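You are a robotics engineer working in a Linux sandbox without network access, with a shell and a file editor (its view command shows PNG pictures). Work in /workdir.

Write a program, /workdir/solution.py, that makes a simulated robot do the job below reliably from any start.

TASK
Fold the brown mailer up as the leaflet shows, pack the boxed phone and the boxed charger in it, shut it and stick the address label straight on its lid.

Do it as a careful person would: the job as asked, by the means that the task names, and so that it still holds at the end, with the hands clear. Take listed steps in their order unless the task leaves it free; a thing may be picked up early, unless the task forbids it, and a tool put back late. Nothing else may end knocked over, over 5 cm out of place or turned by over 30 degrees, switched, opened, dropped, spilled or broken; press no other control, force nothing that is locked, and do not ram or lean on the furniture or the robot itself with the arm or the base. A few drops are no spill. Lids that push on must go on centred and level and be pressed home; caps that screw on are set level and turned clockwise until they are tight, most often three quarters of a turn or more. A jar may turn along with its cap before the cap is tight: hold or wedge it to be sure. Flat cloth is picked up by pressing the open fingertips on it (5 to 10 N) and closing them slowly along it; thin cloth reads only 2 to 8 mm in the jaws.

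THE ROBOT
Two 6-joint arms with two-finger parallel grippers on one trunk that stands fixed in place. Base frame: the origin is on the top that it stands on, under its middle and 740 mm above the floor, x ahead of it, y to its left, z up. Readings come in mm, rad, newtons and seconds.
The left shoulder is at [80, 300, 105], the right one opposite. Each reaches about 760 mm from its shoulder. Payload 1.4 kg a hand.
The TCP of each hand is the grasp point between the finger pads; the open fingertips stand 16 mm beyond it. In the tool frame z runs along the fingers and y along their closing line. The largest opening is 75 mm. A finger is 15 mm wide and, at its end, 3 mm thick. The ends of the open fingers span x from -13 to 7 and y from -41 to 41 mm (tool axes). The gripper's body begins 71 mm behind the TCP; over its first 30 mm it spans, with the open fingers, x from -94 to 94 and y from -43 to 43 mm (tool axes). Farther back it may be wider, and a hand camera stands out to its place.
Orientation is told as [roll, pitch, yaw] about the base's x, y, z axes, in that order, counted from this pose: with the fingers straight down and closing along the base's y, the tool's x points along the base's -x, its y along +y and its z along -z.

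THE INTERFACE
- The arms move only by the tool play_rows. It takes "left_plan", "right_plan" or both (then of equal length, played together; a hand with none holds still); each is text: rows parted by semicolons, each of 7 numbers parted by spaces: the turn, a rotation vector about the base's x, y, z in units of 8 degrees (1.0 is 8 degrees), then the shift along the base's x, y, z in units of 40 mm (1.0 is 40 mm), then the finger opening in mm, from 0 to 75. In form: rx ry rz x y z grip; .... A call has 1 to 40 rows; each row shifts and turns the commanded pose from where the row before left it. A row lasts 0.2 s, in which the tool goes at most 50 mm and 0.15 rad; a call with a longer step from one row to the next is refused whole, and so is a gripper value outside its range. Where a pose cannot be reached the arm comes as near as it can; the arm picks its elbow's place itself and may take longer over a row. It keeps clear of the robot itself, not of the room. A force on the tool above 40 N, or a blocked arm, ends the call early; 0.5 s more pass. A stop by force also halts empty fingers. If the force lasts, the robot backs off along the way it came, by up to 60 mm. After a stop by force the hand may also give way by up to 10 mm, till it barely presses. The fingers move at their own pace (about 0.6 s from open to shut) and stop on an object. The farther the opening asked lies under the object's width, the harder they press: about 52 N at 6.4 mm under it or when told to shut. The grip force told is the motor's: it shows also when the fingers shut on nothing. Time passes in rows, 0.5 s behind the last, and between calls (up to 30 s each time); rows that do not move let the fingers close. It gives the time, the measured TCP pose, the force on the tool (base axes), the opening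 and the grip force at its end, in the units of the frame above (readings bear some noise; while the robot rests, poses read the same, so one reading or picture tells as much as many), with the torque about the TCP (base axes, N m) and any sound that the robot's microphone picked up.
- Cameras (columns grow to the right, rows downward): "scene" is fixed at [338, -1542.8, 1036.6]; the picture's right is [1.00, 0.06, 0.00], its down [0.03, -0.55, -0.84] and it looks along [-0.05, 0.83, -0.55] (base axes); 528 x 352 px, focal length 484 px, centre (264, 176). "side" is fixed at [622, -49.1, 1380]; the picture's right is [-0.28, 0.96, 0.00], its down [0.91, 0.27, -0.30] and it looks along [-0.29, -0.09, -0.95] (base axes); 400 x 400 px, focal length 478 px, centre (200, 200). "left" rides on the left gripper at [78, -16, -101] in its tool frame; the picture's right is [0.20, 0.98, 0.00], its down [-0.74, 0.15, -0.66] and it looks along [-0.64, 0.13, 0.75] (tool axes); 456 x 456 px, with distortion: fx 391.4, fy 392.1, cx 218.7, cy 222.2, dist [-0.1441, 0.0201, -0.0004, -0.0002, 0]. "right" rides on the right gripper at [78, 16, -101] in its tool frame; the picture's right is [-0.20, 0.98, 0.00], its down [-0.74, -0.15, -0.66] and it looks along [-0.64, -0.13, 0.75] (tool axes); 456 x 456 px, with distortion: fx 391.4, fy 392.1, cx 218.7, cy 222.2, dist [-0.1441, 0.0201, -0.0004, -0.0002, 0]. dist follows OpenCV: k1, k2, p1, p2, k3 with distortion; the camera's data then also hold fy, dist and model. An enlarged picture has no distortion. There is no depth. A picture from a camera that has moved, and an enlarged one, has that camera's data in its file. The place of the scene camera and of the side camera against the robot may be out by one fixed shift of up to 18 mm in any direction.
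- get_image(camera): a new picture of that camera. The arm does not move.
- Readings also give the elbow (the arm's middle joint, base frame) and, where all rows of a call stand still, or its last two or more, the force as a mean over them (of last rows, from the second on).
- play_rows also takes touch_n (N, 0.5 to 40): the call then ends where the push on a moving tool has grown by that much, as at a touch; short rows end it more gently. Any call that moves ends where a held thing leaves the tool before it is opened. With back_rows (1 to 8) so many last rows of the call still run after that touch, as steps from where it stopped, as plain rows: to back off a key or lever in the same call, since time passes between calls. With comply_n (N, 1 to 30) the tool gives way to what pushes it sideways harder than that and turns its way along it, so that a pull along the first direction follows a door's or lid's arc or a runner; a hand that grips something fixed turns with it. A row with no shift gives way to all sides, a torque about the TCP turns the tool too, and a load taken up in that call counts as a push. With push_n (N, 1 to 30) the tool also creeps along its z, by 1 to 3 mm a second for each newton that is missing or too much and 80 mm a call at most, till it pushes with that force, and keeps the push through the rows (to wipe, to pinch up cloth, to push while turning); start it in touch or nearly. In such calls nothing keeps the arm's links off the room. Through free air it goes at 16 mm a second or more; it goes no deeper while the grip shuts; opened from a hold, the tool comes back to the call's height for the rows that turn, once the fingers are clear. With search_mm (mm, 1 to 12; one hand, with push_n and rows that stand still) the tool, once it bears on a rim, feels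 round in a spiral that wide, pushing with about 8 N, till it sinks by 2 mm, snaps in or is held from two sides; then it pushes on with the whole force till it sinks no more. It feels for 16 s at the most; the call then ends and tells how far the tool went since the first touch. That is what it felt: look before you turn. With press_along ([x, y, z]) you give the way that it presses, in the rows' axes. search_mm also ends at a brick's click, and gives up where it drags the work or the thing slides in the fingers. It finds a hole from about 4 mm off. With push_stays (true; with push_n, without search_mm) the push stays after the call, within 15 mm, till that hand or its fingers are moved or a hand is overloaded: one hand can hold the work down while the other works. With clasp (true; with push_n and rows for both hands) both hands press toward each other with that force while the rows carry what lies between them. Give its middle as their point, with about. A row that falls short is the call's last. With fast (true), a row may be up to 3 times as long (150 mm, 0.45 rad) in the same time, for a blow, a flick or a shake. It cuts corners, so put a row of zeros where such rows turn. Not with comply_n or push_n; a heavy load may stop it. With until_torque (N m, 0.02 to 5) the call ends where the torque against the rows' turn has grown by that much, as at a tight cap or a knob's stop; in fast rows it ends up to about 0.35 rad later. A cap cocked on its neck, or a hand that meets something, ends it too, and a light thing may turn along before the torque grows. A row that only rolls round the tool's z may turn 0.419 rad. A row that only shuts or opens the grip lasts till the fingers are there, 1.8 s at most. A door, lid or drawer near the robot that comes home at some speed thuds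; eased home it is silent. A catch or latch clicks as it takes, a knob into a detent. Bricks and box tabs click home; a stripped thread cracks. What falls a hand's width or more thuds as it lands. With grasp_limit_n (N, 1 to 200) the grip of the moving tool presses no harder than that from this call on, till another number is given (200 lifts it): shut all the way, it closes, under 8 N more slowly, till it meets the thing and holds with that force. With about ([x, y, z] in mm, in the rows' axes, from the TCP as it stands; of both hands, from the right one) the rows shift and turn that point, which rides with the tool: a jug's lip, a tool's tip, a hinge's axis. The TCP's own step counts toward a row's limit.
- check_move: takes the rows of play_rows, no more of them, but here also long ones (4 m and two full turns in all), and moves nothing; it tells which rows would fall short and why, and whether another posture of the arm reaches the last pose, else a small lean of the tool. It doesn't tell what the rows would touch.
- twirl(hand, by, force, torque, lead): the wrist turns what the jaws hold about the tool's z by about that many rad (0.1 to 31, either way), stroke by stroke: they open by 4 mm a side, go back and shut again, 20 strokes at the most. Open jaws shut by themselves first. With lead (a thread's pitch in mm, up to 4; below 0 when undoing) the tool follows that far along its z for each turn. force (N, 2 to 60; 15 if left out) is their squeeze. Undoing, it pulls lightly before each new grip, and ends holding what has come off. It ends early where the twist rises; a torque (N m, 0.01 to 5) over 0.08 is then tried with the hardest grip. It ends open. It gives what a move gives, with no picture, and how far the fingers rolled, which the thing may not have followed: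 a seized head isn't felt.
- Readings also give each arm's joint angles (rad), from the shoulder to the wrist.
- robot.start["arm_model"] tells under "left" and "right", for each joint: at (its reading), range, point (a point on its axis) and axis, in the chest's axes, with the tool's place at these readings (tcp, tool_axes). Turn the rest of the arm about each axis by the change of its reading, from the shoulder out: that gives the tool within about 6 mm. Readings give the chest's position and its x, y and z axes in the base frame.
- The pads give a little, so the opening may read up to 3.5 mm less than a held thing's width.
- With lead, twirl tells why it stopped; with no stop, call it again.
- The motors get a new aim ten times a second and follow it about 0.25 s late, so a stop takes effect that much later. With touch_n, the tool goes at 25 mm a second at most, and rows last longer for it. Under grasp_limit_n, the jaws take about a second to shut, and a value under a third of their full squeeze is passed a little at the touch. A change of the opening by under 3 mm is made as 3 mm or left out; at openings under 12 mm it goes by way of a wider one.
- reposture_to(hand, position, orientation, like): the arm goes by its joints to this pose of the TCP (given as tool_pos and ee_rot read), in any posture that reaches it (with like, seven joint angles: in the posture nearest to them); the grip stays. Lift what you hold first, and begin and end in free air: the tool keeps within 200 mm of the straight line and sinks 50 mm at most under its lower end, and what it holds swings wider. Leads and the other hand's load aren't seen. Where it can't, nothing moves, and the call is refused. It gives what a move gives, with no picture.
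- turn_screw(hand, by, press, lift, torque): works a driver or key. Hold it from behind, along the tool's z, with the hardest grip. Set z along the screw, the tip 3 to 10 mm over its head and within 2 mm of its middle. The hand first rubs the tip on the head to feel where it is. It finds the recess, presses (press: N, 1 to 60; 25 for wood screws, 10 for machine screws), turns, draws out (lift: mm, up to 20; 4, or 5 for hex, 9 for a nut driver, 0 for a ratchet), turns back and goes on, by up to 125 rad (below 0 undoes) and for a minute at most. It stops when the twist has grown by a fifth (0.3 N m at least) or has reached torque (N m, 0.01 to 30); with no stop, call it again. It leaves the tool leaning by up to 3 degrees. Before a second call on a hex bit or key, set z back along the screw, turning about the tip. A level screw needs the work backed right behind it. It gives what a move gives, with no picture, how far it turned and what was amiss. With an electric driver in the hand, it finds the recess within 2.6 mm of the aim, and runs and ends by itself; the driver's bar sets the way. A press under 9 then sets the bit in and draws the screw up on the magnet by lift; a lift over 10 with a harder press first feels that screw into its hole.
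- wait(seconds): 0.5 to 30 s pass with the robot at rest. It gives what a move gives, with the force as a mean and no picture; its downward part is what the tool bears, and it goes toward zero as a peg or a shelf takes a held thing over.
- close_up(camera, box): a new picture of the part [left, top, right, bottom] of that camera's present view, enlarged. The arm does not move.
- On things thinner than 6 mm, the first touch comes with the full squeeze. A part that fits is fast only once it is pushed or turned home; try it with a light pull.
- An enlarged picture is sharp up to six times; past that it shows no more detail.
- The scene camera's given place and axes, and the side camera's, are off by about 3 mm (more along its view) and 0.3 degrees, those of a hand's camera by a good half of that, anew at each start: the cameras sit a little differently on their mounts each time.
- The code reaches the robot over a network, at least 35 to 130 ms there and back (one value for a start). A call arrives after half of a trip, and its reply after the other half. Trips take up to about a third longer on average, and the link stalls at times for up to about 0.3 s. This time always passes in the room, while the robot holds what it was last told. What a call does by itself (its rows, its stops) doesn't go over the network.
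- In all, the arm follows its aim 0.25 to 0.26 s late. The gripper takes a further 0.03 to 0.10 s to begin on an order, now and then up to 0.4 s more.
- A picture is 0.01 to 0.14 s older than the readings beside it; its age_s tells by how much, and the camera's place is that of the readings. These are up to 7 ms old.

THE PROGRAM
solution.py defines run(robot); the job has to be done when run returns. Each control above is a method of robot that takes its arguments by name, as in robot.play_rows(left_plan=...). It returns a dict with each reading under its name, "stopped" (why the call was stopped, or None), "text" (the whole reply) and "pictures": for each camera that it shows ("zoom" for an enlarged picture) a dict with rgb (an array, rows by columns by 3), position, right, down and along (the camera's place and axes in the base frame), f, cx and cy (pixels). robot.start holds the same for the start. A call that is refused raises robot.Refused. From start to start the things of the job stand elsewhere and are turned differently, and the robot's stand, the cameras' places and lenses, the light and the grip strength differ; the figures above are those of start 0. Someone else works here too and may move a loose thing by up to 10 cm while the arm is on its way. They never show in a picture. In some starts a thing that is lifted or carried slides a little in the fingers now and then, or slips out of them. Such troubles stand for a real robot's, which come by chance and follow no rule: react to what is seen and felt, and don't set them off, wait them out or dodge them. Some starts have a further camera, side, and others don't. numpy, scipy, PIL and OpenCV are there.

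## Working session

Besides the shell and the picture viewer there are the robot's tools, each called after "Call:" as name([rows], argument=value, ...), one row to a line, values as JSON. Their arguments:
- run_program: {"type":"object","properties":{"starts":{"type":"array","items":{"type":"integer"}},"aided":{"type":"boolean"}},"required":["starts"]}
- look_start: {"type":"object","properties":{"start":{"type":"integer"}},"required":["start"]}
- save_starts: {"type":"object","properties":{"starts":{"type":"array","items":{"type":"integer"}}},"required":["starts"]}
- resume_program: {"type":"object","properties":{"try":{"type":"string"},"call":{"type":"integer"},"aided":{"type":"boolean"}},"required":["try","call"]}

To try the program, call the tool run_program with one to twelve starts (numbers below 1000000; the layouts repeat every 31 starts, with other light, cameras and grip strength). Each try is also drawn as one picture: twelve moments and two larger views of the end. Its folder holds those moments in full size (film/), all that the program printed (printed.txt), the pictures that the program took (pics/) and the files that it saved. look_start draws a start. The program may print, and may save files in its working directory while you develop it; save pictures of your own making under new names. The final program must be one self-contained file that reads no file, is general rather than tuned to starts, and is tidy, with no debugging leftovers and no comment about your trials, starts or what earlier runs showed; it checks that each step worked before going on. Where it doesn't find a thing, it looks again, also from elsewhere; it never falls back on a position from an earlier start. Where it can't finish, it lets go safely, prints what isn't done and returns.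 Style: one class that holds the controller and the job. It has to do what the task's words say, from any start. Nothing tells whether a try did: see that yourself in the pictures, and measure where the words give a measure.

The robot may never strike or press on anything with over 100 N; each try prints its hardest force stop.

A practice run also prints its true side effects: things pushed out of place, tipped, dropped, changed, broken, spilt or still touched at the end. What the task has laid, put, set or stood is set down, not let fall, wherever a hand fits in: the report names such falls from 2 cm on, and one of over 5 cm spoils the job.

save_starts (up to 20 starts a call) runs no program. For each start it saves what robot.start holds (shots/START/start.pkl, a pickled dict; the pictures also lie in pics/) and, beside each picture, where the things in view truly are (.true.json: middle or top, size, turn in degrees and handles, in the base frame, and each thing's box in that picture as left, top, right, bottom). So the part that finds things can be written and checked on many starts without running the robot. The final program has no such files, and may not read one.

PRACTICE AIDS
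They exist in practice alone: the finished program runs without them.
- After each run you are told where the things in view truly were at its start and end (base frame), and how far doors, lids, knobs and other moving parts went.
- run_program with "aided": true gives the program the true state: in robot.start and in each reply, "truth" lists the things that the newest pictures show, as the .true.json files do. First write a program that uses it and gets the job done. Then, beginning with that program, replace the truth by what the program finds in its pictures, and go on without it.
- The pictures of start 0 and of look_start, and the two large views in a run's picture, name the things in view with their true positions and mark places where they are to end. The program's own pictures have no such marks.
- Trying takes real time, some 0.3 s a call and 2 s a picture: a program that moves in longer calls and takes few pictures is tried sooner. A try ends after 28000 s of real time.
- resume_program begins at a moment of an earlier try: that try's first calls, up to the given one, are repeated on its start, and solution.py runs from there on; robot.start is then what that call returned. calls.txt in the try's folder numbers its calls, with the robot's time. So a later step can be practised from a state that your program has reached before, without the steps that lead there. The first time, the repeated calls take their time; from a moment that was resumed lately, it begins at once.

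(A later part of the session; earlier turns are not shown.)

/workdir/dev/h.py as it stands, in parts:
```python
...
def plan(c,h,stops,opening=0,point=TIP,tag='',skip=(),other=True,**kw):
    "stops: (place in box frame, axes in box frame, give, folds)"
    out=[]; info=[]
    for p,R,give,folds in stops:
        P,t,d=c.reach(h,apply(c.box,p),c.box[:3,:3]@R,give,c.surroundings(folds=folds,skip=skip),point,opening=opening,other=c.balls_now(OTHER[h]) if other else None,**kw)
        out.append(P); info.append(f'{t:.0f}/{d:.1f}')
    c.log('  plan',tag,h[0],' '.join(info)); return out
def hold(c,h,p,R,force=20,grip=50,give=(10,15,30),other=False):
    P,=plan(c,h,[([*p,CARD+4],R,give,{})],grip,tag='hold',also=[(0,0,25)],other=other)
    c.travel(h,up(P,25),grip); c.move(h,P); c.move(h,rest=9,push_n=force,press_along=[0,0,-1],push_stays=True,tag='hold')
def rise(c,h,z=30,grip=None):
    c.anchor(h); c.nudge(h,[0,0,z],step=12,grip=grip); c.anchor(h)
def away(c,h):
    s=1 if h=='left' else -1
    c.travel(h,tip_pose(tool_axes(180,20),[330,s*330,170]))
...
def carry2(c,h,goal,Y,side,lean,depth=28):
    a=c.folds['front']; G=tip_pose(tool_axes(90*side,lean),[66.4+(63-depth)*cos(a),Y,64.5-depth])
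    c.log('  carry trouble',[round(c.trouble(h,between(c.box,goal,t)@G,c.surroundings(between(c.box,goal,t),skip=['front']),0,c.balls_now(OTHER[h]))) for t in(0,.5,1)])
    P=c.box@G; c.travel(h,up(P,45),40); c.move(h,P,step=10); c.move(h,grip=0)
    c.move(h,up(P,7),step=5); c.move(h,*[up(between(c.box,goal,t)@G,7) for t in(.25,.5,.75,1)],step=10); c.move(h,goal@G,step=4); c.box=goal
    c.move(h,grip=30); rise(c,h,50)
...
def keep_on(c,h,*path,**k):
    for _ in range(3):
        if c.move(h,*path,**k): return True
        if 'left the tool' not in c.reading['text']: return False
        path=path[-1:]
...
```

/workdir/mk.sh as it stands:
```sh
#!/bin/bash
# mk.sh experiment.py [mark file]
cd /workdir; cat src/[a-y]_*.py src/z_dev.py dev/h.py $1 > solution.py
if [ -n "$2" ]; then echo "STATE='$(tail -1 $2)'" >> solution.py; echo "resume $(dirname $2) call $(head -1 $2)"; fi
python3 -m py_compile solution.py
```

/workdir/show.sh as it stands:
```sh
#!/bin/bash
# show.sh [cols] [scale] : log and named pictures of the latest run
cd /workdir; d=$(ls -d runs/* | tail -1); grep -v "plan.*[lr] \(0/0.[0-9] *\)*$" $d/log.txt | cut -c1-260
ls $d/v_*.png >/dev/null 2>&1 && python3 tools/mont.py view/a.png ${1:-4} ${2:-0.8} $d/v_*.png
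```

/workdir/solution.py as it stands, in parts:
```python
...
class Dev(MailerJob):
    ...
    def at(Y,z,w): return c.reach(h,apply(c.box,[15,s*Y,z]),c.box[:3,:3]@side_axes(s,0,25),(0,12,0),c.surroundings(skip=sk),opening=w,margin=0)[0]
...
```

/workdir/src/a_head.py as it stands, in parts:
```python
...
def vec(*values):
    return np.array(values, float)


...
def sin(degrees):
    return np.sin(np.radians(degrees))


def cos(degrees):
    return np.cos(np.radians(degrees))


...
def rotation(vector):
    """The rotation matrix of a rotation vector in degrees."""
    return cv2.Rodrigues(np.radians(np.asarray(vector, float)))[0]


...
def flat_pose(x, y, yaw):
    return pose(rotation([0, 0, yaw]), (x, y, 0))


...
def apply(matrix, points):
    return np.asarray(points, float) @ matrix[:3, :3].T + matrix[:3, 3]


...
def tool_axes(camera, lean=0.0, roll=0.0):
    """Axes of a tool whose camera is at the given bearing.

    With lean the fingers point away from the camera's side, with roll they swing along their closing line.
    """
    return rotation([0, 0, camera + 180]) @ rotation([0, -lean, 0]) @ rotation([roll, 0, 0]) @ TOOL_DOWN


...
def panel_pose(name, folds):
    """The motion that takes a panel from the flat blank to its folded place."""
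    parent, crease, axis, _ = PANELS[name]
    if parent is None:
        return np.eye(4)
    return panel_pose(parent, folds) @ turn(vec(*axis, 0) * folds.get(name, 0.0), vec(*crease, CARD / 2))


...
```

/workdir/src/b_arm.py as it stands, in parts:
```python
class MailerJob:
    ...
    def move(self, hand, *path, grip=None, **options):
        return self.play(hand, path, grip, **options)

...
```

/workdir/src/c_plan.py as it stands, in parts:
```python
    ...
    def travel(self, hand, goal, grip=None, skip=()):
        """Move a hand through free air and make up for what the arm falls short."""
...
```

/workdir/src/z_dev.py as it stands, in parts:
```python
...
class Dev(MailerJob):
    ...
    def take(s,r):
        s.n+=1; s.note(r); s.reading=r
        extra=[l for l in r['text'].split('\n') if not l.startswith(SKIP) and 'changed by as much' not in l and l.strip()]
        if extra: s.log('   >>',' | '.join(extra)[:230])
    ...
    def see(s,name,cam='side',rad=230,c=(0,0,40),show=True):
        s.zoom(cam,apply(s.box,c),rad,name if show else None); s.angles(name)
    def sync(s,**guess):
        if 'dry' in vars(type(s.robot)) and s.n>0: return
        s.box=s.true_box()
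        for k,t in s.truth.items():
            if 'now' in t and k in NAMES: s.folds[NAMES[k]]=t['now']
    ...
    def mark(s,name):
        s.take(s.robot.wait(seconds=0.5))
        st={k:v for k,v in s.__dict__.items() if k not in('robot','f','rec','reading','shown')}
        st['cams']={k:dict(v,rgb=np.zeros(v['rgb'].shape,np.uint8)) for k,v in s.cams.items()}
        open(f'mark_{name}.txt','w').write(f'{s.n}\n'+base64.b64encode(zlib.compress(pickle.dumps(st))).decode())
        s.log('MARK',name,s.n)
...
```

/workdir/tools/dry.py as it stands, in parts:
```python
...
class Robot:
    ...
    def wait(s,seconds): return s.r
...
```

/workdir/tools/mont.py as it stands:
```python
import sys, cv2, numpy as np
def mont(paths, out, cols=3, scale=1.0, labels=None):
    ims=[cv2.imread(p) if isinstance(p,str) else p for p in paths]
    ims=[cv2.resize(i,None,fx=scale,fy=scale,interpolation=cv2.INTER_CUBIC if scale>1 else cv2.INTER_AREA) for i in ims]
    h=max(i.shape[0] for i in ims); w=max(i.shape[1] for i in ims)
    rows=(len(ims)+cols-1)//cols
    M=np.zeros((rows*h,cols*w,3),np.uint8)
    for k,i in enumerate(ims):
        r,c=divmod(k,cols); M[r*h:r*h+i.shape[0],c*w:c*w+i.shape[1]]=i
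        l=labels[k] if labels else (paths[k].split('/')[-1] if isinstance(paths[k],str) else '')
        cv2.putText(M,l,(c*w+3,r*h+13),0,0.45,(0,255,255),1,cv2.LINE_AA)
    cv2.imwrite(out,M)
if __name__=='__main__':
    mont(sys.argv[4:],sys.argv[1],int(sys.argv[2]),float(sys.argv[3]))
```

```bash
cd /workdir && cat >> dev/h.py <<'EOF'

def edge_axes(s,t,cam=-1):
    z=vec(cos(t),-s*sin(t),0); x=cam*vec(-sin(t),-s*cos(t),0)
    return np.c_[x,np.cross(z,x),z]
def fold_stop(c,n,folds,p,R,give):
    M=panel_pose(n,{**c.folds,**folds}); return (apply(M,p),M[:3,:3]@R,give,folds)
def flap(c,h,s,last=122,t=55,secs=10):
    l=c.folds['lid']; R=edge_axes(s,t); p=vec(-273,s*45,1.5); g=(0,0,0); sk=['flap','lid']; f0=c.folds['flap']
    st=[fold_stop(c,'flap',{'flap':f0},p-70*R[:,2],R,(0,15,0))]+[fold_stop(c,'flap',{'flap':f,'lid':l-12*f/last},p,R,(0,5,0)) for f in np.linspace(f0,last,8)]
    st+=[fold_stop(c,'flap',{'flap':70,'lid':l-6},p-d*R[:,2],R,g) for d in(0,80)]
    W=plan(c,h,st,20,skip=sk,tag='flap')
    c.travel(h,W[0],36); c.move(h,W[1],step=10,tag='at'); c.move(h,grip=0); c.move(h,*W[2:9],step=8,tag='bent'); c.see('flap',c=(-60,0,130),rad=200)
    c.take(c.robot.wait(seconds=secs)); c.move(h,W[7],W[6],W[9],step=10); c.move(h,grip=30); c.move(h,W[10],step=10); c.see('flap off',c=(-60,0,130),rad=200,show=False); c.sync()
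def wing(c,h,s,last=115,t=72,secs=5,deep=36):
    n=('wing',s); R=edge_axes(s,t); p=vec(-195,s*110,1.5); g=(0,8,0); sk=[n,'lid']; w0=c.folds.get(n,0)
    st=[fold_stop(c,n,{n:w0},p-70*R[:,2],R,g)]+[fold_stop(c,n,{n:w},p,R,g) for w in np.linspace(w0,last,7)]
    st+=[fold_stop(c,n,{n:62},p-d*R[:,2],R,g) for d in(0,70)]
    W=plan(c,h,st,20,skip=sk,tag='wing')
    c.travel(h,W[0],36); c.move(h,W[1],step=10,tag='at'); c.move(h,grip=3); c.move(h,*W[2:8],step=8,tag='bent'); c.see('wing',c=(-60,0,130),rad=200)
    c.take(c.robot.wait(seconds=secs)); c.move(h,W[6],W[5],W[8],step=10); c.move(h,grip=30); c.move(h,W[9],step=10); c.see('wing off',c=(-60,0,130),rad=200,show=False); c.sync()
    R=edge_axes(s,80); at=lambda Y,w:fold_stop(c,'lid',{},[-195,s*Y,w/2-5],R,g)
    W=plan(c,h,[at(165,46),at(96.4-deep,46),at(96.4-deep,12)],46,skip=sk,tag='nip')
    c.travel(h,W[0],46); c.move(h,W[1],step=8,tag='in'); c.see('in',c=(-60,0,130),rad=200)
    keep_on(c,h,W[2],grip=[12],step=3,rest=2,tag='nip'); c.see('nip',c=(-60,0,130),rad=200)
    c.move(h,W[1],grip=[60],step=5); c.move(h,W[0],step=10); c.see('nip off',c=(-60,0,130),rad=200); c.sync()
EOF
cat > dev/x8.py <<'EOF'
def exp(c):
    c.see('s',c=(-60,0,130),show=False); c.sync()
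    hold(c,'right',(25,60),tool_axes(90,12),20,0)
    flap(c,'left',-1); c.mark('flap')
    wing(c,'left',-1); c.mark('wing1')
EOF
./mk.sh dev/x8.py runs/044_start13/mark_box.txt && python3 tools/dry.py 13
```

```text
resume runs/044_start13 call 300
  plan hold r 0/0.0
  plan flap l 0/0.0 0/0.0 0/0.0 0/0.0 0/0.0 0/0.0 0/0.0 0/0.0 0/0.0 0/0.0 344/0.0
  plan wing l 0/0.0 0/0.0 0/0.4 0/1.3 0/0.0 0/0.0 0/4.5 165/6.9 0/0.0 0/0.0
   !! limit -6.9 left [ 44.  28.  68.  95. 122.  93.]
  plan nip l 0/0.0 0/0.0 0/0.0
```

```bash
cd /workdir && sed -i "s/p-d\*R\[:,2\],R,g) for d in(0,80)\]/p-d*R[:,2],R,(10,15,10) if d else g) for d in(0,62)]/" dev/h.py && sed -i "s/wing(c,'left',-1)/wing(c,'left',-1,last=103)/" dev/x8.py && ./mk.sh dev/x8.py runs/044_start13/mark_box.txt && python3 tools/dry.py 13
```

```text
resume runs/044_start13 call 300
  plan hold r 0/0.0
  plan flap l 0/0.0 0/0.0 0/0.0 0/0.0 0/0.0 0/0.0 0/0.0 0/0.0 0/0.0 0/0.0 0/0.4
  plan wing l 0/0.0 0/0.0 0/0.1 0/1.3 0/0.0 0/0.0 0/0.0 1/7.6 0/0.0 0/0.0
  plan nip l 0/0.0 0/0.0 0/0.0
```

Call:
resume_program(try="044_start13", call=300, aided=true)

```text
start 13: the program ran to its end; ended at 576 s after 37 calls; force stops 0; side effects: post box is still touched; picture: runs/045_start13/film.png
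truly, at the start (base frame, mm): brown mailer middle [262.0, 17.0, 2.0], turned 92.0 degrees; boxed phone middle [286.0, -343.0, 9.0], turned -174.0 degrees; brown mailer inside top [258.0, 16.0, 3.0], turned 92.0 degrees; boxed charger middle [173.0, -410.0, 10.0], turned 87.0 degrees; address label middle [367.0, 341.0, 75.0], turned 83.0 degrees; label feeder middle [330.0, 346.0, 38.0], turned 83.0 degrees; brown mailer right front ear middle [354.0, 155.0, 2.0], turned to -0.0 degrees (shut 90.0, open 0.0); brown mailer right inner wall middle [254.0, 226.0, 2.0], turned to 0.0 degrees (shut 90.0, open 0.0); brown mailer left inner wall middle [270.0, -193.0, 2.0], turned to 0.0 degrees (shut 90.0, open 0.0); brown mailer right wall top middle [255.0, 191.0, 2.0], turned to 0.0 degrees (shut 90.0, open 0.0); brown mailer left front ear middle [364.0, -115.0, 2.0], turned to -0.0 degrees (shut 90.0, open 0.0); brown mailer left wall top middle [268.0, -158.0, 2.0], turned to 0.0 degrees (shut 90.0, open 0.0); brown mailer right outer wall middle [257.0, 156.0, 2.0], turned to 0.0 degrees (shut 90.0, open 0.0); brown mailer left outer wall middle [267.0, -123.0, 2.0], turned to 0.0 degrees (shut 90.0, open 0.0); brown mailer front wall middle [360.0, 20.0, 2.0], turned to 0.0 degrees (shut 90.0, open 0.0); brown mailer right back ear middle [160.0, 148.0, 2.0], turned to 0.0 degrees (shut 90.0, open 0.0)
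truly, at the end (base frame, mm): brown mailer middle [321.0, -18.0, 2.0], turned -63.0 degrees; boxed phone middle [286.0, -345.0, 9.0], turned -174.0 degrees; brown mailer inside top [325.0, -16.0, 3.0], turned -63.0 degrees; boxed charger middle [173.0, -410.0, 10.0], turned 87.0 degrees; address label middle [367.0, 341.0, 75.0], turned 83.0 degrees; brown mailer right front ear middle [335.0, -128.0, 32.0], turned to 89.6 degrees (shut 90.0, open 0.0); brown mailer right inner wall middle [367.0, -108.0, 35.0], turned to 98.8 degrees (shut 90.0, open 0.0); brown mailer right outer wall middle [370.0, -115.0, 33.0], turned to 89.6 degrees (shut 90.0, open 0.0); brown mailer right wall top middle [368.0, -112.0, 65.0], turned to 80.4 degrees (shut 90.0, open 0.0); brown mailer left lid wing middle [343.0, 111.0, 134.0], turned to 69.5 degrees (shut 90.0, open 0.0); brown mailer right back ear middle [401.0, -95.0, 32.0], turned to 89.6 degrees (shut 90.0, open 0.0); brown mailer front wall middle [261.0, -48.0, 33.0], turned to 89.6 degrees (shut 90.0, open 0.0); brown mailer back wall middle [380.0, 12.0, 33.0], turned to 89.9 degrees (shut 90.0, open 0.0); brown mailer left wall top middle [274.0, 76.0, 65.0], turned to 81.7 degrees (shut 90.0, open 0.0); brown mailer left outer wall middle [272.0, 79.0, 33.0], turned to 89.6 degrees (shut 90.0, open 0.0); brown mailer left inner wall middle [275.0, 73.0, 34.0], turned to 97.6 degrees (shut 90.0, open 0.0)
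truly, parts that move: brown mailer right front ear turns from 90 (shut) to 0 (open) degrees: -0 at the start, -0 to 89.6 on the way, 89.6 at the end; brown mailer right inner wall turns from 90 (shut) to 0 (open) degrees: 0 at the start, 0 to 110.8 on the way, 98.8 at the end; brown mailer left inner wall turns from 90 (shut) to 0 (open) degrees: 0 at the start, 0 to 97.6 on the way, 97.6 at the end; brown mailer right wall top turns from 90 (shut) to 0 (open) degrees: 0 at the start, 0 to 80.6 on the way, 80.4 at the end; brown mailer left front ear turns from 90 (shut) to 0 (open) degrees: -0 at the start, -0 to -0 on the way, -0 at the end; brown mailer left wall top turns from 90 (shut) to 0 (open) degrees: 0 at the start, 0 to 81.7 on the way, 81.7 at the end; brown mailer right outer wall turns from 90 (shut) to 0 (open) degrees: 0 at the start, 0 to 90 on the way, 89.6 at the end; brown mailer left outer wall turns from 90 (shut) to 0 (open) degrees: 0 at the start, 0 to 89.6 on the way, 89.6 at the end
```

```bash
cd /workdir && ./show.sh 3 1.2
```

```text
  T#301 s [322. -14.   2.] -155 0 back=89? front=90? be-=90 fe-=90? i-=98 o-=90 r-=82 lid=-19? be+=90 fe+=90 i+=99 o+=90 r+=80 flap=-1?
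#305 505s hold r tip[26.6 58.8  2.4] lag[-1.6  1.2  4.6] rl0 F[ 1.3 -0.  18.7] w0.0 g41.8
#308 512s at l tip[-116.4  -43.6  199.1] lag[-0.5 -1.4  0.3] rl1 F[-0.6 -0.3  1.6] w36.0 g0.0
#310 517s bent l tip[-121.4  -40.5  175.8] lag[-1.  -4.5 -1.5] rl1 F[ 1.2 -3.2  3.3] w2.2 g55.9
  T#311 flap [325. -14.   2.] -156 0 back=89 front=90 be-=90? fe-=90? i-=98? o-=90? r-=82 lid=-29 be+=90 fe+=90 i+=99 o+=90 r+=80 flap=119
  T#316 flap off [325. -14.   2.] -156 0 back=89 front=90 be-=90? fe-=90? i-=98? o-=90? r-=82? lid=-23 be+=90 fe+=90 i+=99 o+=90 r+=80 flap=69
MARK flap 317
  plan wing l 0/0.0 0/0.0 0/0.0 0/0.2 0/0.0 0/0.0 0/0.0 57/4.0 0/0.0 0/0.0
#319 542s at l tip[ -91.8 -110.   128.5] lag[-2.1  0.  -4. ] rl1 F[ 0.2 -1.8  1.9] w36.0 g0.1
#321 548s bent l tip[-91.8 -91.6 139.3] lag[10.  -1.7 -9.4] rl4 F[-1.  -8.1  3.9] w6.0 g27.1
  T#322 wing [322. -17.  10.] -154 5 back=91 front=90 be-=90 fe-=90? i-=98? w-=90 o-=90? r-=82 lid=-39 be+=90 fe+=90 i+=99 o+=90 r+=80 flap=66
  T#327 wing off [321. -18.   2.] -153 0 back=90 front=90 be-=90? fe-=90? i-=98 w-=55 o-=90 r-=82 lid=-28? be+=90 fe+=90 i+=99 o+=90 r+=80 flap=58?
#330 569s in l tip[-77.7 -61.  129.5] lag[-4.   0.6  0.9] rl1 F[ 2.2 -3.2  0.6] w46.4 g1.2
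  T#331 in [321. -18.   2.] -153 0 back=90 front=90 be-=90? fe-=90? i-=98? w-=126 o-=90? r-=82 lid=-28 be+=90 fe+=90 i+=99 o+=90 r+=80 flap=58
#332 571s nip l tip[-95.2 -59.5 121.9] lag[-1.5 -0.9  0.7] rl1 F[ 0.8 -0.6  2.3] w11.9 g1.5
  T#333 nip [321. -18.   2.] -153 0 back=90 front=90 be-=90 fe-=90? i-=98? w-=167 o-=90? r-=82 lid=-28 be+=90 fe+=90 i+=99 o+=90 r+=80 flap=58
  T#336 nip off [321. -18.   2.] -153 0 back=90 front=90 be-=90 fe-=90? i-=98 w-=70 o-=90 r-=82 lid=-28? be+=90 fe+=90 i+=99 o+=90 r+=80 flap=58?
MARK wing1 337
```

View /workdir/view/a.png

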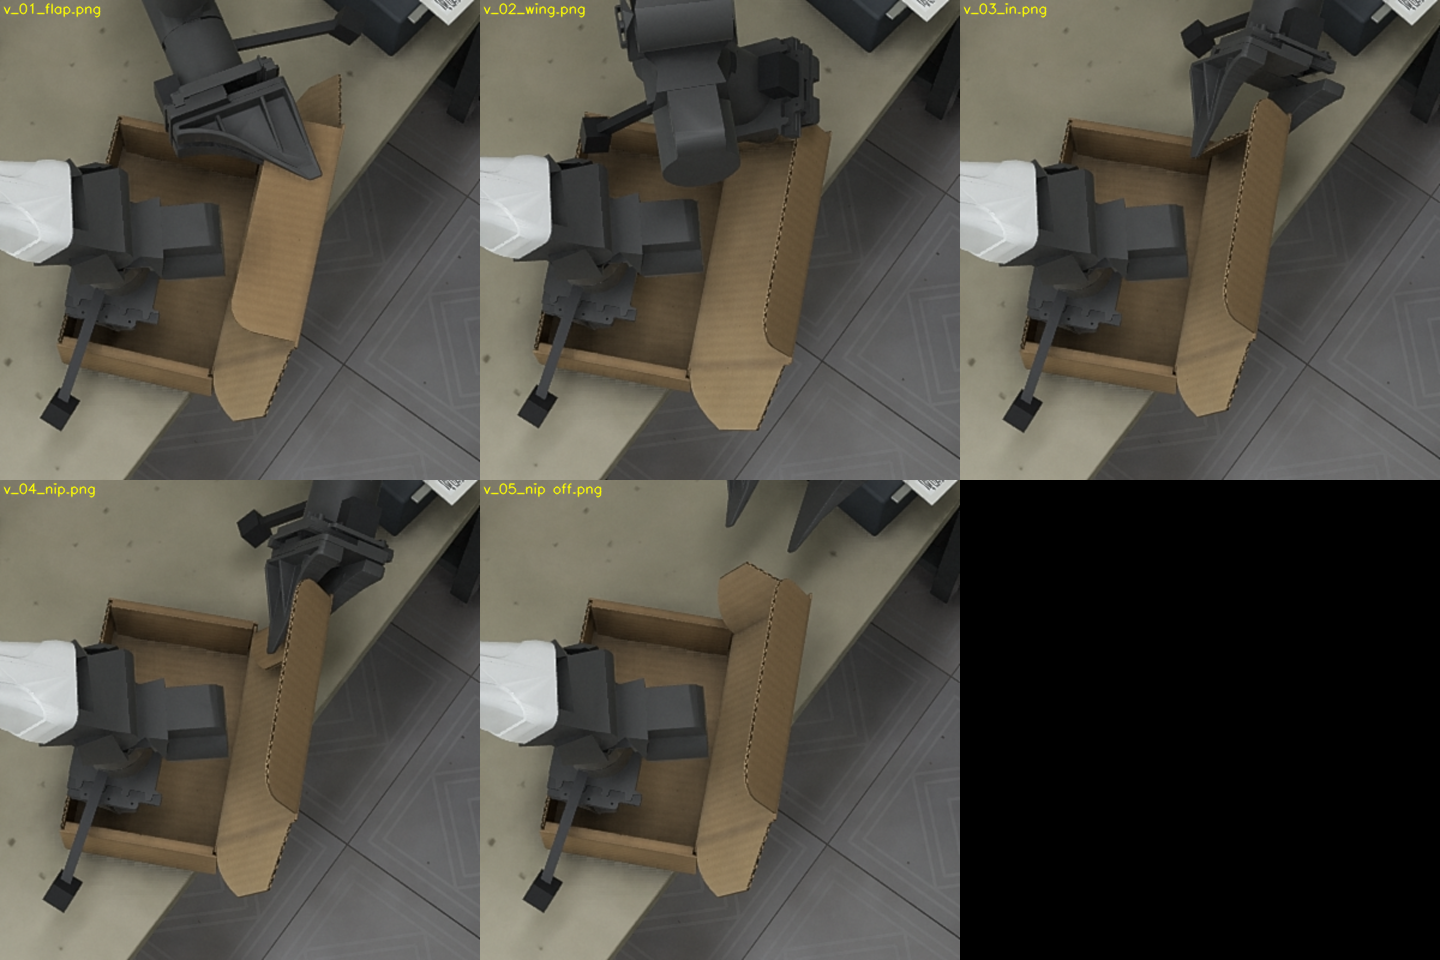

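```bash
cd /workdir && cat >> dev/h.py <<'EOF'
def wing(c,h,s,last=108,t=85,secs=0,deep=36,nip=12,secs2=3):
    n=('wing',s); R=edge_axes(s,t); p=vec(-188,s*116,1.5); g=(0,6,0); sk=[n,'lid']; w0=c.folds.get(n,0)
    st=[fold_stop(c,n,{n:w0},p-60*R[:,2],R,g)]+[fold_stop(c,n,{n:w},p,R,g) for w in np.linspace(w0,last,7)]
    st+=[fold_stop(c,n,{n:55},p-d*R[:,2],R,g) for d in(0,55)]
    W=plan(c,h,st,20,skip=sk,tag='wing')
    c.travel(h,W[0],36); c.move(h,W[1],step=10,tag='at'); c.move(h,grip=3); c.move(h,*W[2:8],step=8,tag='bent'); c.see('wing',c=(-60,0,130),rad=200)
    if secs: c.take(c.robot.wait(seconds=secs))
    c.move(h,W[6],W[5],W[8],step=10); c.move(h,grip=30); c.move(h,W[9],step=10); c.see('wing off',c=(-60,0,130),rad=200,show=False); c.sync()
    R=edge_axes(s,80); at=lambda Y,w:fold_stop(c,'lid',{},[-195,s*Y,w/2-5],R,g)
    W=plan(c,h,[at(160,46),at(96.4-deep,46),at(96.4-deep,nip),at(96.4-deep,75),at(150,75)],46,skip=sk,tag='nip')
    c.travel(h,W[0],46); c.move(h,W[1],step=8,tag='in')
    keep_on(c,h,W[2],grip=[nip],step=3,rest=2,tag='nip'); c.see('nip',c=(-60,0,130),rad=200,show=False)
    if secs2: c.take(c.robot.wait(seconds=secs2))
    c.move(h,W[3],grip=[75],step=5); c.see('open',c=(-60,0,130),rad=200,show=False); c.move(h,W[4],step=10); c.see('nip off',c=(-60,0,130),rad=200); c.sync()
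EOF
cat > dev/x8.py <<'EOF'
def exp(c):
    c.see('s',c=(-60,0,130),show=False); c.sync()
    carry2(c,'left',flat_pose(315,0,180),-50,-1,28); c.see('S5',show=False); c.sync()
    hold(c,'right',(25,60),tool_axes(90,12),20,0)
    flap(c,'left',-1,t=65)
    wing(c,'left',-1); rise(c,'right',80); away(c,'right'); c.sync()
    hold(c,'left',(25,-60),tool_axes(-90,12),20,0)
    wing(c,'right',1,secs2=0); rise(c,'left',80); away(c,'left'); c.see('end',c=(-60,0,130)); c.sync(); c.mark('wings')
EOF
./mk.sh dev/x8.py runs/044_start13/mark_box.txt && python3 tools/dry.py 13
```

```text
resume runs/044_start13 call 300
  carry trouble [0, 0, 0]
   !! limit -1.4 left [ 45.  28.  29.  84. 105. -20.]
  plan hold r 0/0.0
  plan flap l 0/1.6 0/0.0 0/0.0 0/0.0 0/0.0 0/0.0 0/0.0 0/0.0 0/0.0 0/0.0 0/0.0
  plan wing l 145/18.1 0/0.1 0/0.0 0/0.0 0/0.0 0/0.0 0/0.2 155/6.2 0/0.0 0/11.4
   !! limit -8.0 left [ -2.  33.  73.  96.  31. -93.]
   !! limit -5.8 left [ -2.  33.  76.  94.  28. -93.]
  plan nip l 64/7.6 0/0.0 0/0.0 0/0.0 21/5.1
   !! limit -4.0 left [ -1.  29.  81.  92.  27. -92.]
   !! limit -1.7 left [  0.  28.  82.  90.  25. -90.]
   !! limit -0.6 left [ -0.  25.  87.  89.  24. -90.]
  plan hold l 0/0.0
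  plan wing r 144/18.1 0/0.1 0/0.0 0/0.0 0/0.0 0/0.0 0/0.0 120/6.9 0/0.0 0/11.4
   !! limit -8.0 right [ -2.  33.  73.  96.  31. -93.]
   !! limit -5.7 right [ -2.  33.  76.  94.  28. -93.]
  plan nip r 63/7.6 0/0.0 0/0.0 0/0.0 20/5.1
   !! limit -3.9 right [ -1.  29.  81.  92.  27. -92.]
   !! limit -1.6 right [  0.  28.  82.  90.  25. -90.]
   !! limit -0.5 right [ -0.  25.  87.  89.  24. -90.]
```

```bash
cd /workdir && cat >> dev/h.py <<'EOF'
def wing(c,h,s,last=98,t=85,secs=0,deep=36,nip=12,secs2=3):
    n=('wing',s); R=edge_axes(s,t); p=vec(-188,s*116,1.5); g=(0,6,0); sk=[n,'lid']; w0=c.folds.get(n,0)
    Y=rotation([s*12,0,0])
    st=[fold_stop(c,n,{n:w0},p-50*R[:,2]+[0,0,6],Y@R,(8,10,0))]+[fold_stop(c,n,{n:w0},p,Y@R,g)]+[fold_stop(c,n,{n:w},p,R,g) for w in np.linspace(w0,last,7)[1:]]
    st+=[fold_stop(c,n,{n:55},p-d*R[:,2],R,g) for d in(0,50)]
    W=plan(c,h,st,20,skip=sk,tag='wing')
    c.travel(h,W[0],40); c.move(h,W[1],step=10,tag='at'); c.move(h,grip=3); c.move(h,*W[2:8],step=8,tag='bent'); c.see('wing',c=(-60,0,130),rad=200)
    if secs: c.take(c.robot.wait(seconds=secs))
    c.move(h,W[6],W[5],W[8],step=10); c.move(h,grip=30); c.move(h,W[9],step=10); c.see('wing off',c=(-60,0,130),rad=200,show=False); c.sync()
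    R=edge_axes(s,80); at=lambda y,w,k=1:fold_stop(c,'lid',{},[-195,s*y,w/2-7],rotation([s*12*k,0,0])@R,(6,8,0))
    W=plan(c,h,[at(150,50),at(96.4-deep,50,.5),at(96.4-deep,nip,0),at(96.4-deep,75,.5),at(130,75)],46,skip=sk,tag='nip')
    c.travel(h,W[0],50); c.move(h,W[1],step=8,tag='in')
    keep_on(c,h,W[2],grip=[nip],step=3,rest=2,tag='nip'); c.see('nip',c=(-60,0,130),rad=200,show=False)
    if secs2: c.take(c.robot.wait(seconds=secs2))
    c.move(h,W[3],grip=[75],step=5); c.see('open',c=(-60,0,130),rad=200,show=False); c.move(h,W[4],step=10); c.see('nip off',c=(-60,0,130),rad=200); c.sync()
EOF
sed -i "s/(25,60),tool_axes(90,12)/(25,65),tool_axes(90,15)/; s/(25,-60),tool_axes(-90,12)/(25,-65),tool_axes(-90,15)/" dev/x8.py; ./mk.sh dev/x8.py runs/044_start13/mark_box.txt && python3 tools/dry.py 13
```

```text
resume runs/044_start13 call 300
  carry trouble [0, 0, 0]
   !! limit -1.4 left [ 45.  28.  29.  84. 105. -20.]
  plan hold r 0/0.0
  plan flap l 0/1.6 0/0.0 0/0.0 0/0.0 0/0.0 0/0.0 0/0.0 0/0.0 0/0.0 0/0.0 0/0.0
   !! limit -0.5 left [ 21.  31.  31.  83.  38. -64.]
  plan wing l 0/1.4 0/0.0 0/0.0 0/0.0 0/0.0 0/0.0 0/0.0 1/0.2 0/0.0 0/9.8
  plan nip l 0/0.3 0/0.0 0/0.0 0/0.0 0/0.0
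  plan hold l 0/0.0
  plan wing r 0/0.0 0/0.0 0/0.0 0/0.0 0/0.0 0/0.0 0/0.0 0/0.0 0/0.0 0/9.8
  plan nip r 0/0.0 0/0.0 0/0.0 0/0.0 0/0.0
```

Call:
resume_program(try="044_start13", call=300, aided=true)

```text
start 13: the program ran to its end; ended at 632 s after 70 calls; force stops 2, the hardest at 46 N; side effects: post box is still touched; post box right dust is still touched; post box left dust is still touched; picture: runs/046_start13/film.png
truly, at the start (base frame, mm): brown mailer middle [262.0, 17.0, 2.0], turned 92.0 degrees; boxed phone middle [286.0, -343.0, 9.0], turned -174.0 degrees; brown mailer inside top [258.0, 16.0, 3.0], turned 92.0 degrees; boxed charger middle [173.0, -410.0, 10.0], turned 87.0 degrees; address label middle [367.0, 341.0, 75.0], turned 83.0 degrees; label feeder middle [330.0, 346.0, 38.0], turned 83.0 degrees; brown mailer right front ear middle [354.0, 155.0, 2.0], turned to -0.0 degrees (shut 90.0, open 0.0); brown mailer right inner wall middle [254.0, 226.0, 2.0], turned to 0.0 degrees (shut 90.0, open 0.0); brown mailer left inner wall middle [270.0, -193.0, 2.0], turned to 0.0 degrees (shut 90.0, open 0.0); brown mailer right wall top middle [255.0, 191.0, 2.0], turned to 0.0 degrees (shut 90.0, open 0.0); brown mailer left front ear middle [364.0, -115.0, 2.0], turned to -0.0 degrees (shut 90.0, open 0.0); brown mailer left wall top middle [268.0, -158.0, 2.0], turned to 0.0 degrees (shut 90.0, open 0.0); brown mailer right outer wall middle [257.0, 156.0, 2.0], turned to 0.0 degrees (shut 90.0, open 0.0); brown mailer left outer wall middle [267.0, -123.0, 2.0], turned to 0.0 degrees (shut 90.0, open 0.0); brown mailer front wall middle [360.0, 20.0, 2.0], turned to 0.0 degrees (shut 90.0, open 0.0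); brown mailer right back ear middle [160.0, 148.0, 2.0], turned to 0.0 degrees (shut 90.0, open 0.0)
truly, at the end (base frame, mm): brown mailer middle [174.0, 186.0, 138.0], turned 178.0 degrees; boxed phone middle [286.0, -345.0, 9.0], turned -174.0 degrees; brown mailer inside top [174.0, 186.0, 133.0], turned 178.0 degrees; boxed charger middle [173.0, -410.0, 10.0], turned 87.0 degrees; address label middle [367.0, 341.0, 75.0], turned 83.0 degrees; brown mailer left lid wing middle [278.0, 69.0, 99.0], turned to 78.8 degrees (shut 90.0, open 0.0); brown mailer left wall top middle [278.0, 121.0, 138.0], turned to 81.7 degrees (shut 90.0, open 0.0); brown mailer left inner wall middle [274.0, 151.0, 144.0], turned to 97.6 degrees (shut 90.0, open 0.0); brown mailer left outer wall middle [281.0, 152.0, 145.0], turned to 89.6 degrees (shut 90.0, open 0.0); brown mailer lid middle [180.0, 73.0, 63.0], turned to 12.7 degrees (shut 90.0, open 0.0); brown mailer tuck flap middle [174.0, 0.0, 92.0], turned to 71.1 degrees (shut 90.0, open 0.0); brown mailer front wall middle [165.0, 142.0, 196.0], turned to 90.0 degrees (shut 90.0, open 0.0); brown mailer back wall middle [182.0, 169.0, 67.0], turned to 90.9 degrees (shut 90.0, open 0.0); brown mailer right wall top middle [69.0, 127.0, 111.0], turned to 80.5 degrees (shut 90.0, open 0.0); brown mailer right inner wall middle [73.0, 157.0, 118.0], turned to 98.7 degrees (shut 90.0, open 0.0); brown mailer right outer wall middle [66.0, 158.0, 117.0], turned to 89.6 degrees (shut 90.0, open 0.0)
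truly, parts that move: brown mailer right front ear turns from 90 (shut) to 0 (open) degrees: -0 at the start, -0 to -0 on the way, -0 at the end; brown mailer right inner wall turns from 90 (shut) to 0 (open) degrees: 0 at the start, 0 to 98.9 on the way, 98.7 at the end; brown mailer left inner wall turns from 90 (shut) to 0 (open) degrees: 0 at the start, 0 to 97.6 on the way, 97.6 at the end; brown mailer right wall top turns from 90 (shut) to 0 (open) degrees: 0 at the start, 0 to 80.5 on the way, 80.5 at the end; brown mailer left front ear turns from 90 (shut) to 0 (open) degrees: -0 at the start, -0 to 89.6 on the way, 89.6 at the end; brown mailer left wall top turns from 90 (shut) to 0 (open) degrees: 0 at the start, 0 to 81.7 on the way, 81.7 at the end; brown mailer right outer wall turns from 90 (shut) to 0 (open) degrees: 0 at the start, 0 to 89.6 on the way, 89.6 at the end; brown mailer left outer wall turns from 90 (shut) to 0 (open) degrees: 0 at the start, 0 to 89.6 on the way, 89.6 at the end
```

```bash
cd /workdir && ./show.sh 3 1.2 | sed 's/be-=90?* fe-=90?* //; s/be+=90?* fe+=90?* //; s/[ior][+-]=[0-9]*?* //g'
```

```text
  T#301 s [322. -14.   2.] -155 0 back=89? front=90 lid=-19 flap=-1
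  carry trouble [0, 0, 0]
   !! limit -1.4 left [ 45.  28.  29.  84. 105. -20.]
  T#311 S5 [317.  -1.   2.] 180 0 back=89 front=90 lid=-19 r+=80
#315 523s hold r tip[25.2 65.1  3.5] lag[-0.2 -0.1  3.5] rl0 F[ 1.8  1.7 19. ] w0.0 g41.6
  plan flap l 0/1.6 0/0.0 0/0.0 0/0.0 0/0.0 0/0.0 0/0.0 0/0.0 0/0.0 0/0.0 0/0.0
#317 533s at l tip[-117.1  -43.8  201.4] lag[ 0.1 -1.2 -2.2] rl1 F[ 1.6 -0.8 -1.7] w36.1 g0.0
#319 538s bent l tip[-122.   -43.5  171.9] lag[-0.5 -1.5  2.3] rl2 F[ 3.5 -3.1  2. ] w2.2 g56.2
  T#320 flap [318.  -1.   2.] 180 0 back=89 front=90 lid=-32 flap=121
  T#325 flap off [318.  -1.   2.] 180 0 back=89 front=90 lid=-26 flap=71
  plan wing l 0/1.0 0/0.0 0/0.0 0/0.0 0/0.0 0/0.0 0/0.0 1/0.6 0/0.0 0/2.7
#328 561s at l tip[ -94.7 -116.   117.4] lag[ 0.9 -0.  -0.5] rl1 F[-0.9 -1.6  0.2] w40.1 g0.0
#330 566s bent l tip[-76.4 -96.  125.9] lag[-0.2  2.3 -0.3] rl1 F[ 1.4 -4.6 -2.1] w2.9 g4.5
  T#331 wing [319.  -1.   2.] 179 0 back=90 front=90 w-=98 lid=-25 flap=71
  T#335 wing off [319.  -1.   2.] 179 0 back=90 front=90 w-=48 lid=-26 flap=71
#337 577s in l tip[-82.4 -60.1 132.8] lag[ 1.  -0.3 -2.3] rl1 F[ 0.1 -1.2  2. ] w49.9 g0.1
#338 580s nip l tip[-94.5 -60.9 128. ] lag[-3.9  0.5 -6. ] rl3 F[ 4.7 -1.8  3.9] w34.0 g53.7
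  T#339 nip [321.  -2.   2.] 178 0 back=89 front=90 w-=35 lid=-27 flap=71
  T#342 open [322.  -2.   2.] 178 0 back=89 front=90 w-=41 lid=-23 flap=71
  T#344 nip off [322.  -2.   2.] 178 0 back=89 front=90 w-=42 lid=-23 flap=71
   >> stopped in row 20 (left hand): the force on the tool passed its limit at 40 N (the readings are from after the stop); the commanded pose is now the measured one
   >> stopped in row 3 (left hand): the force on the tool passed its limit at 46 N (the readings are from after the stop); the commanded pose is now the measured one
#349 604s hold l tip[ 10.3 -30.4  50.8] lag[-0.   0.9  1.1] rl0 F[-1.8  1.  20.2] w2.2 g56.2
  plan wing r 0/0.0 0/0.0 0/0.0 0/0.0 0/0.0 0/0.0 0/0.0 7/2.2 0/0.0 0/6.2
#351 610s at r tip[-92.  116.5 119.2] lag[ 1.  -0.5 -1.1] rl1 F[-0.1  0.7  1.8] w40.0 g0.1
#353 615s bent r tip[-73.2  92.3 124.1] lag[0.  1.3 1.9] rl1 F[ 1.   4.1 -1.1] w2.0 g0.1
  T#354 wing [227. 149.  72.] -93 94 back=90 front=90 w-=95 lid=14 flap=71
  T#358 wing off [227. 149.  72.] -93 94 back=90 front=90 w-=95 lid=14 flap=71
  plan nip r 203/55.2 459/28.2 394/40.6 493/31.2 27/39.3
   >> stopped in row 14 (left hand): the arm was blocked (arm near the other arm); the commanded pose is now the measured one
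   >> right hand out of reach, approached as far as the arm can: row 1 (row 1: the arm would meet the other arm; short by 4.0 mm and 0.017 rad)
#360 624s in r tip[112.5 205.5 203.8] lag[0. 0. 0.] rl0 F[-1.3  1.5  1. ] w50.0 g0.0
   >> right hand out of reach, approached as far as the arm can: row 2 (row 2: the arm would meet the other arm; short by 4.0 mm and 0.017 rad)
#361 625s nip r tip[112.1 205.3 203.8] lag[0. 0. 0.] rl0 F[ 0.5 -0.8  0.3] w50.0 g0.0
  T#362 nip [227. 149.  72.] -93 94 back=90 front=90 w-=95 lid=14 flap=71
   >> right hand out of reach, approached as far as the arm can: row 1 (row 1: the arm would meet the other arm; short by 4.0 mm and 0.017 rad)
  T#364 open [227. 149.  72.] -93 94 back=90 front=90 w-=95 lid=14 flap=71
   >> right hand out of reach, approached as far as the arm can: row 2 (row 2: the arm would meet the other arm; short by 9.0 mm and 0.052 rad) | the left forearm leant on something, up to 17 N
  T#366 nip off [227. 149.  72.] -93 94 back=90 front=90 w-=95 lid=14 flap=71
   >> the left forearm leant on something, up to 26 N
   >> the left forearm leant on something, up to 26 N | stopped in row 2 (left hand): the arm was blocked; the commanded pose is now the measured one
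  T#369 end [173. 186. 138.] -92 102 back=91 front=90 w-=79 lid=13 flap=71
MARK wings 370
```

View /workdir/view/a.png

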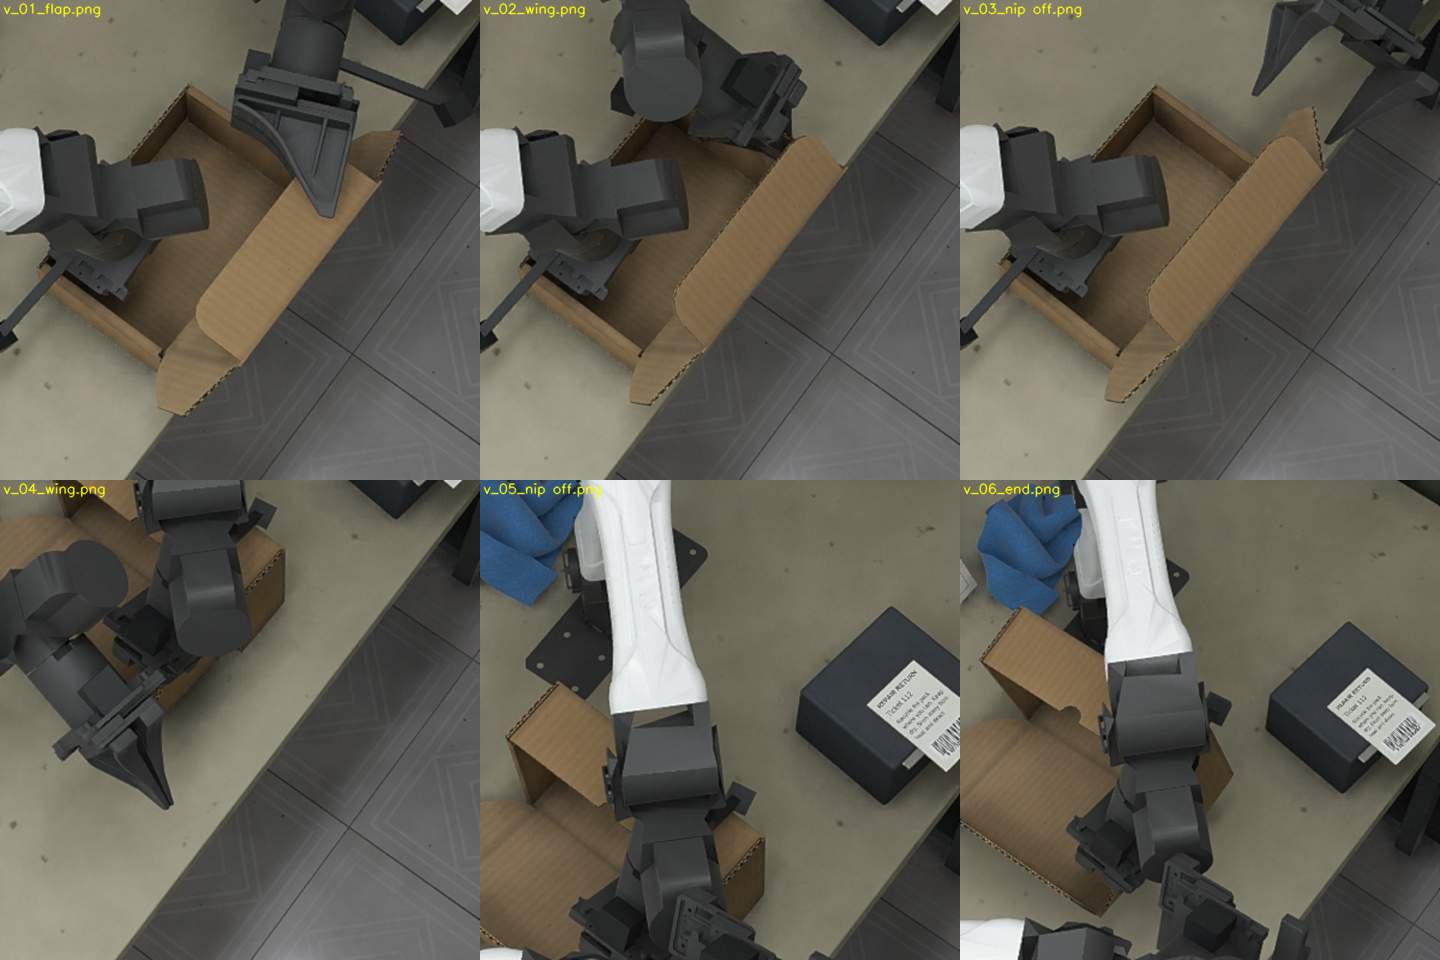

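```bash
cd /workdir && python3 - <<'EOF'
s=open('dev/h.py').read()
i=s.rindex("    R=edge_axes(s,80); at=lambda y,w,k=1")
s=s[:i]+'''    R=edge_axes(s,80); at=lambda y,w,k=1:fold_stop(c,'lid',{},[-195,s*y,w/2-6],rotation([s*12*k,0,0])@R,(6,8,0))
    W=plan(c,h,[at(150,33),at(96.4-deep,33,.5),at(96.4-deep,nip,0),at(96.4-deep,75,.5),at(120,75),at(150,75,1.5)],46,skip=sk,tag='nip')
    c.travel(h,W[0],33); c.move(h,W[1],step=8,tag='in'); c.see('in',c=(-60,0,130),rad=200,show=False)
    keep_on(c,h,W[2],grip=[nip],step=3,rest=2,tag='nip'); c.see('nip',c=(-60,0,130),rad=200,show=False)
    if secs2: c.take(c.robot.wait(seconds=secs2))
    c.move(h,W[3],grip=[75],step=5); c.see('open',c=(-60,0,130),rad=200,show=False); c.move(h,*W[4:],step=10); c.see('nip off',c=(-60,0,130),rad=200); c.sync()
    away(c,h)
'''
open('dev/h.py','w').write(s)
EOF
sed -i "s/wing(c,'left',-1)/c.mark('flap'); wing(c,'left',-1)/" dev/x8.py; ./mk.sh dev/x8.py runs/044_start13/mark_box.txt && python3 tools/dry.py 13
```

```text
resume runs/044_start13 call 300
  carry trouble [0, 0, 0]
   !! limit -1.4 left [ 45.  28.  29.  84. 105. -20.]
  plan hold r 0/0.0
  plan flap l 0/1.6 0/0.0 0/0.0 0/0.0 0/0.0 0/0.0 0/0.0 0/0.0 0/0.0 0/0.0 0/0.0
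   !! limit -0.5 left [ 21.  31.  31.  83.  38. -64.]
  plan wing l 0/1.4 0/0.0 0/0.0 0/0.0 0/0.0 0/0.0 0/0.0 1/0.2 0/0.0 0/9.8
  plan nip l 0/0.6 0/0.0 0/0.0 0/0.0 0/0.0 0/0.0
  plan hold l 0/0.0
  plan wing r 0/0.0 0/0.0 0/0.0 0/0.0 0/0.0 0/0.0 0/0.0 0/0.0 0/0.0 0/9.8
  plan nip r 0/0.0 0/0.0 0/0.0 0/0.0 0/0.0 0/0.0
```

Call:
resume_program(try="044_start13", call=300, aided=true)

```text
start 13: the program ran to its end; ended at 653 s after 79 calls; force stops 0; side effects: none; picture: runs/047_start13/film.png
truly, at the start (base frame, mm): brown mailer middle [262.0, 17.0, 2.0], turned 92.0 degrees; boxed phone middle [286.0, -343.0, 9.0], turned -174.0 degrees; brown mailer inside top [258.0, 16.0, 3.0], turned 92.0 degrees; boxed charger middle [173.0, -410.0, 10.0], turned 87.0 degrees; address label middle [367.0, 341.0, 75.0], turned 83.0 degrees; label feeder middle [330.0, 346.0, 38.0], turned 83.0 degrees; brown mailer right front ear middle [354.0, 155.0, 2.0], turned to -0.0 degrees (shut 90.0, open 0.0); brown mailer right inner wall middle [254.0, 226.0, 2.0], turned to 0.0 degrees (shut 90.0, open 0.0); brown mailer left inner wall middle [270.0, -193.0, 2.0], turned to 0.0 degrees (shut 90.0, open 0.0); brown mailer right wall top middle [255.0, 191.0, 2.0], turned to 0.0 degrees (shut 90.0, open 0.0); brown mailer left front ear middle [364.0, -115.0, 2.0], turned to -0.0 degrees (shut 90.0, open 0.0); brown mailer left wall top middle [268.0, -158.0, 2.0], turned to 0.0 degrees (shut 90.0, open 0.0); brown mailer right outer wall middle [257.0, 156.0, 2.0], turned to 0.0 degrees (shut 90.0, open 0.0); brown mailer left outer wall middle [267.0, -123.0, 2.0], turned to 0.0 degrees (shut 90.0, open 0.0); brown mailer front wall middle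 [360.0, 20.0, 2.0], turned to 0.0 degrees (shut 90.0, open 0.0); brown mailer right back ear middle [160.0, 148.0, 2.0], turned to 0.0 degrees (shut 90.0, open 0.0)
truly, at the end (base frame, mm): brown mailer middle [327.0, 0.0, 2.0], turned -89.0 degrees; boxed phone middle [286.0, -345.0, 9.0], turned -174.0 degrees; brown mailer inside top [331.0, 0.0, 3.0], turned -89.0 degrees; boxed charger middle [173.0, -410.0, 10.0], turned 87.0 degrees; address label middle [367.0, 341.0, 75.0], turned 83.0 degrees; label feeder middle [330.0, 346.0, 38.0], turned 83.0 degrees; brown mailer left lid wing middle [393.0, 95.0, 135.0], turned to 98.3 degrees (shut 90.0, open 0.0); brown mailer left wall top middle [325.0, 105.0, 65.0], turned to 81.7 degrees (shut 90.0, open 0.0); brown mailer right lid wing middle [395.0, -97.0, 135.0], turned to 87.3 degrees (shut 90.0, open 0.0); brown mailer right wall top middle [328.0, -105.0, 65.0], turned to 80.5 degrees (shut 90.0, open 0.0); brown mailer left inner wall middle [326.0, 102.0, 34.0], turned to 97.6 degrees (shut 90.0, open 0.0); brown mailer right outer wall middle [328.0, -108.0, 33.0], turned to 89.6 degrees (shut 90.0, open 0.0); brown mailer right inner wall middle [328.0, -101.0, 35.0], turned to 98.8 degrees (shut 90.0, open 0.0); brown mailer tuck flap middle [417.0, 1.0, 204.0], turned to 70.1 degrees (shut 90.0, open 0.0); brown mailer lid middle [416.0, 1.0, 125.0], turned to -20.9 degrees (shut 90.0, open 0.0); brown mailer back wall middle [393.0, 1.0, 33.0], turned to 90.3 degrees (shut 90.0, open 0.0)
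truly, parts that move: brown mailer right front ear turns from 90 (shut) to 0 (open) degrees: -0 at the start, -0 to -0 on the way, -0 at the end; brown mailer right inner wall turns from 90 (shut) to 0 (open) degrees: 0 at the start, 0 to 98.9 on the way, 98.8 at the end; brown mailer left inner wall turns from 90 (shut) to 0 (open) degrees: 0 at the start, 0 to 97.6 on the way, 97.6 at the end; brown mailer right wall top turns from 90 (shut) to 0 (open) degrees: 0 at the start, 0 to 80.5 on the way, 80.5 at the end; brown mailer left front ear turns from 90 (shut) to 0 (open) degrees: -0 at the start, -0 to -0 on the way, -0 at the end; brown mailer left wall top turns from 90 (shut) to 0 (open) degrees: 0 at the start, 0 to 81.7 on the way, 81.7 at the end; brown mailer right outer wall turns from 90 (shut) to 0 (open) degrees: 0 at the start, 0 to 89.6 on the way, 89.6 at the end; brown mailer left outer wall turns from 90 (shut) to 0 (open) degrees: 0 at the start, 0 to 89.6 on the way, 89.6 at the end
```

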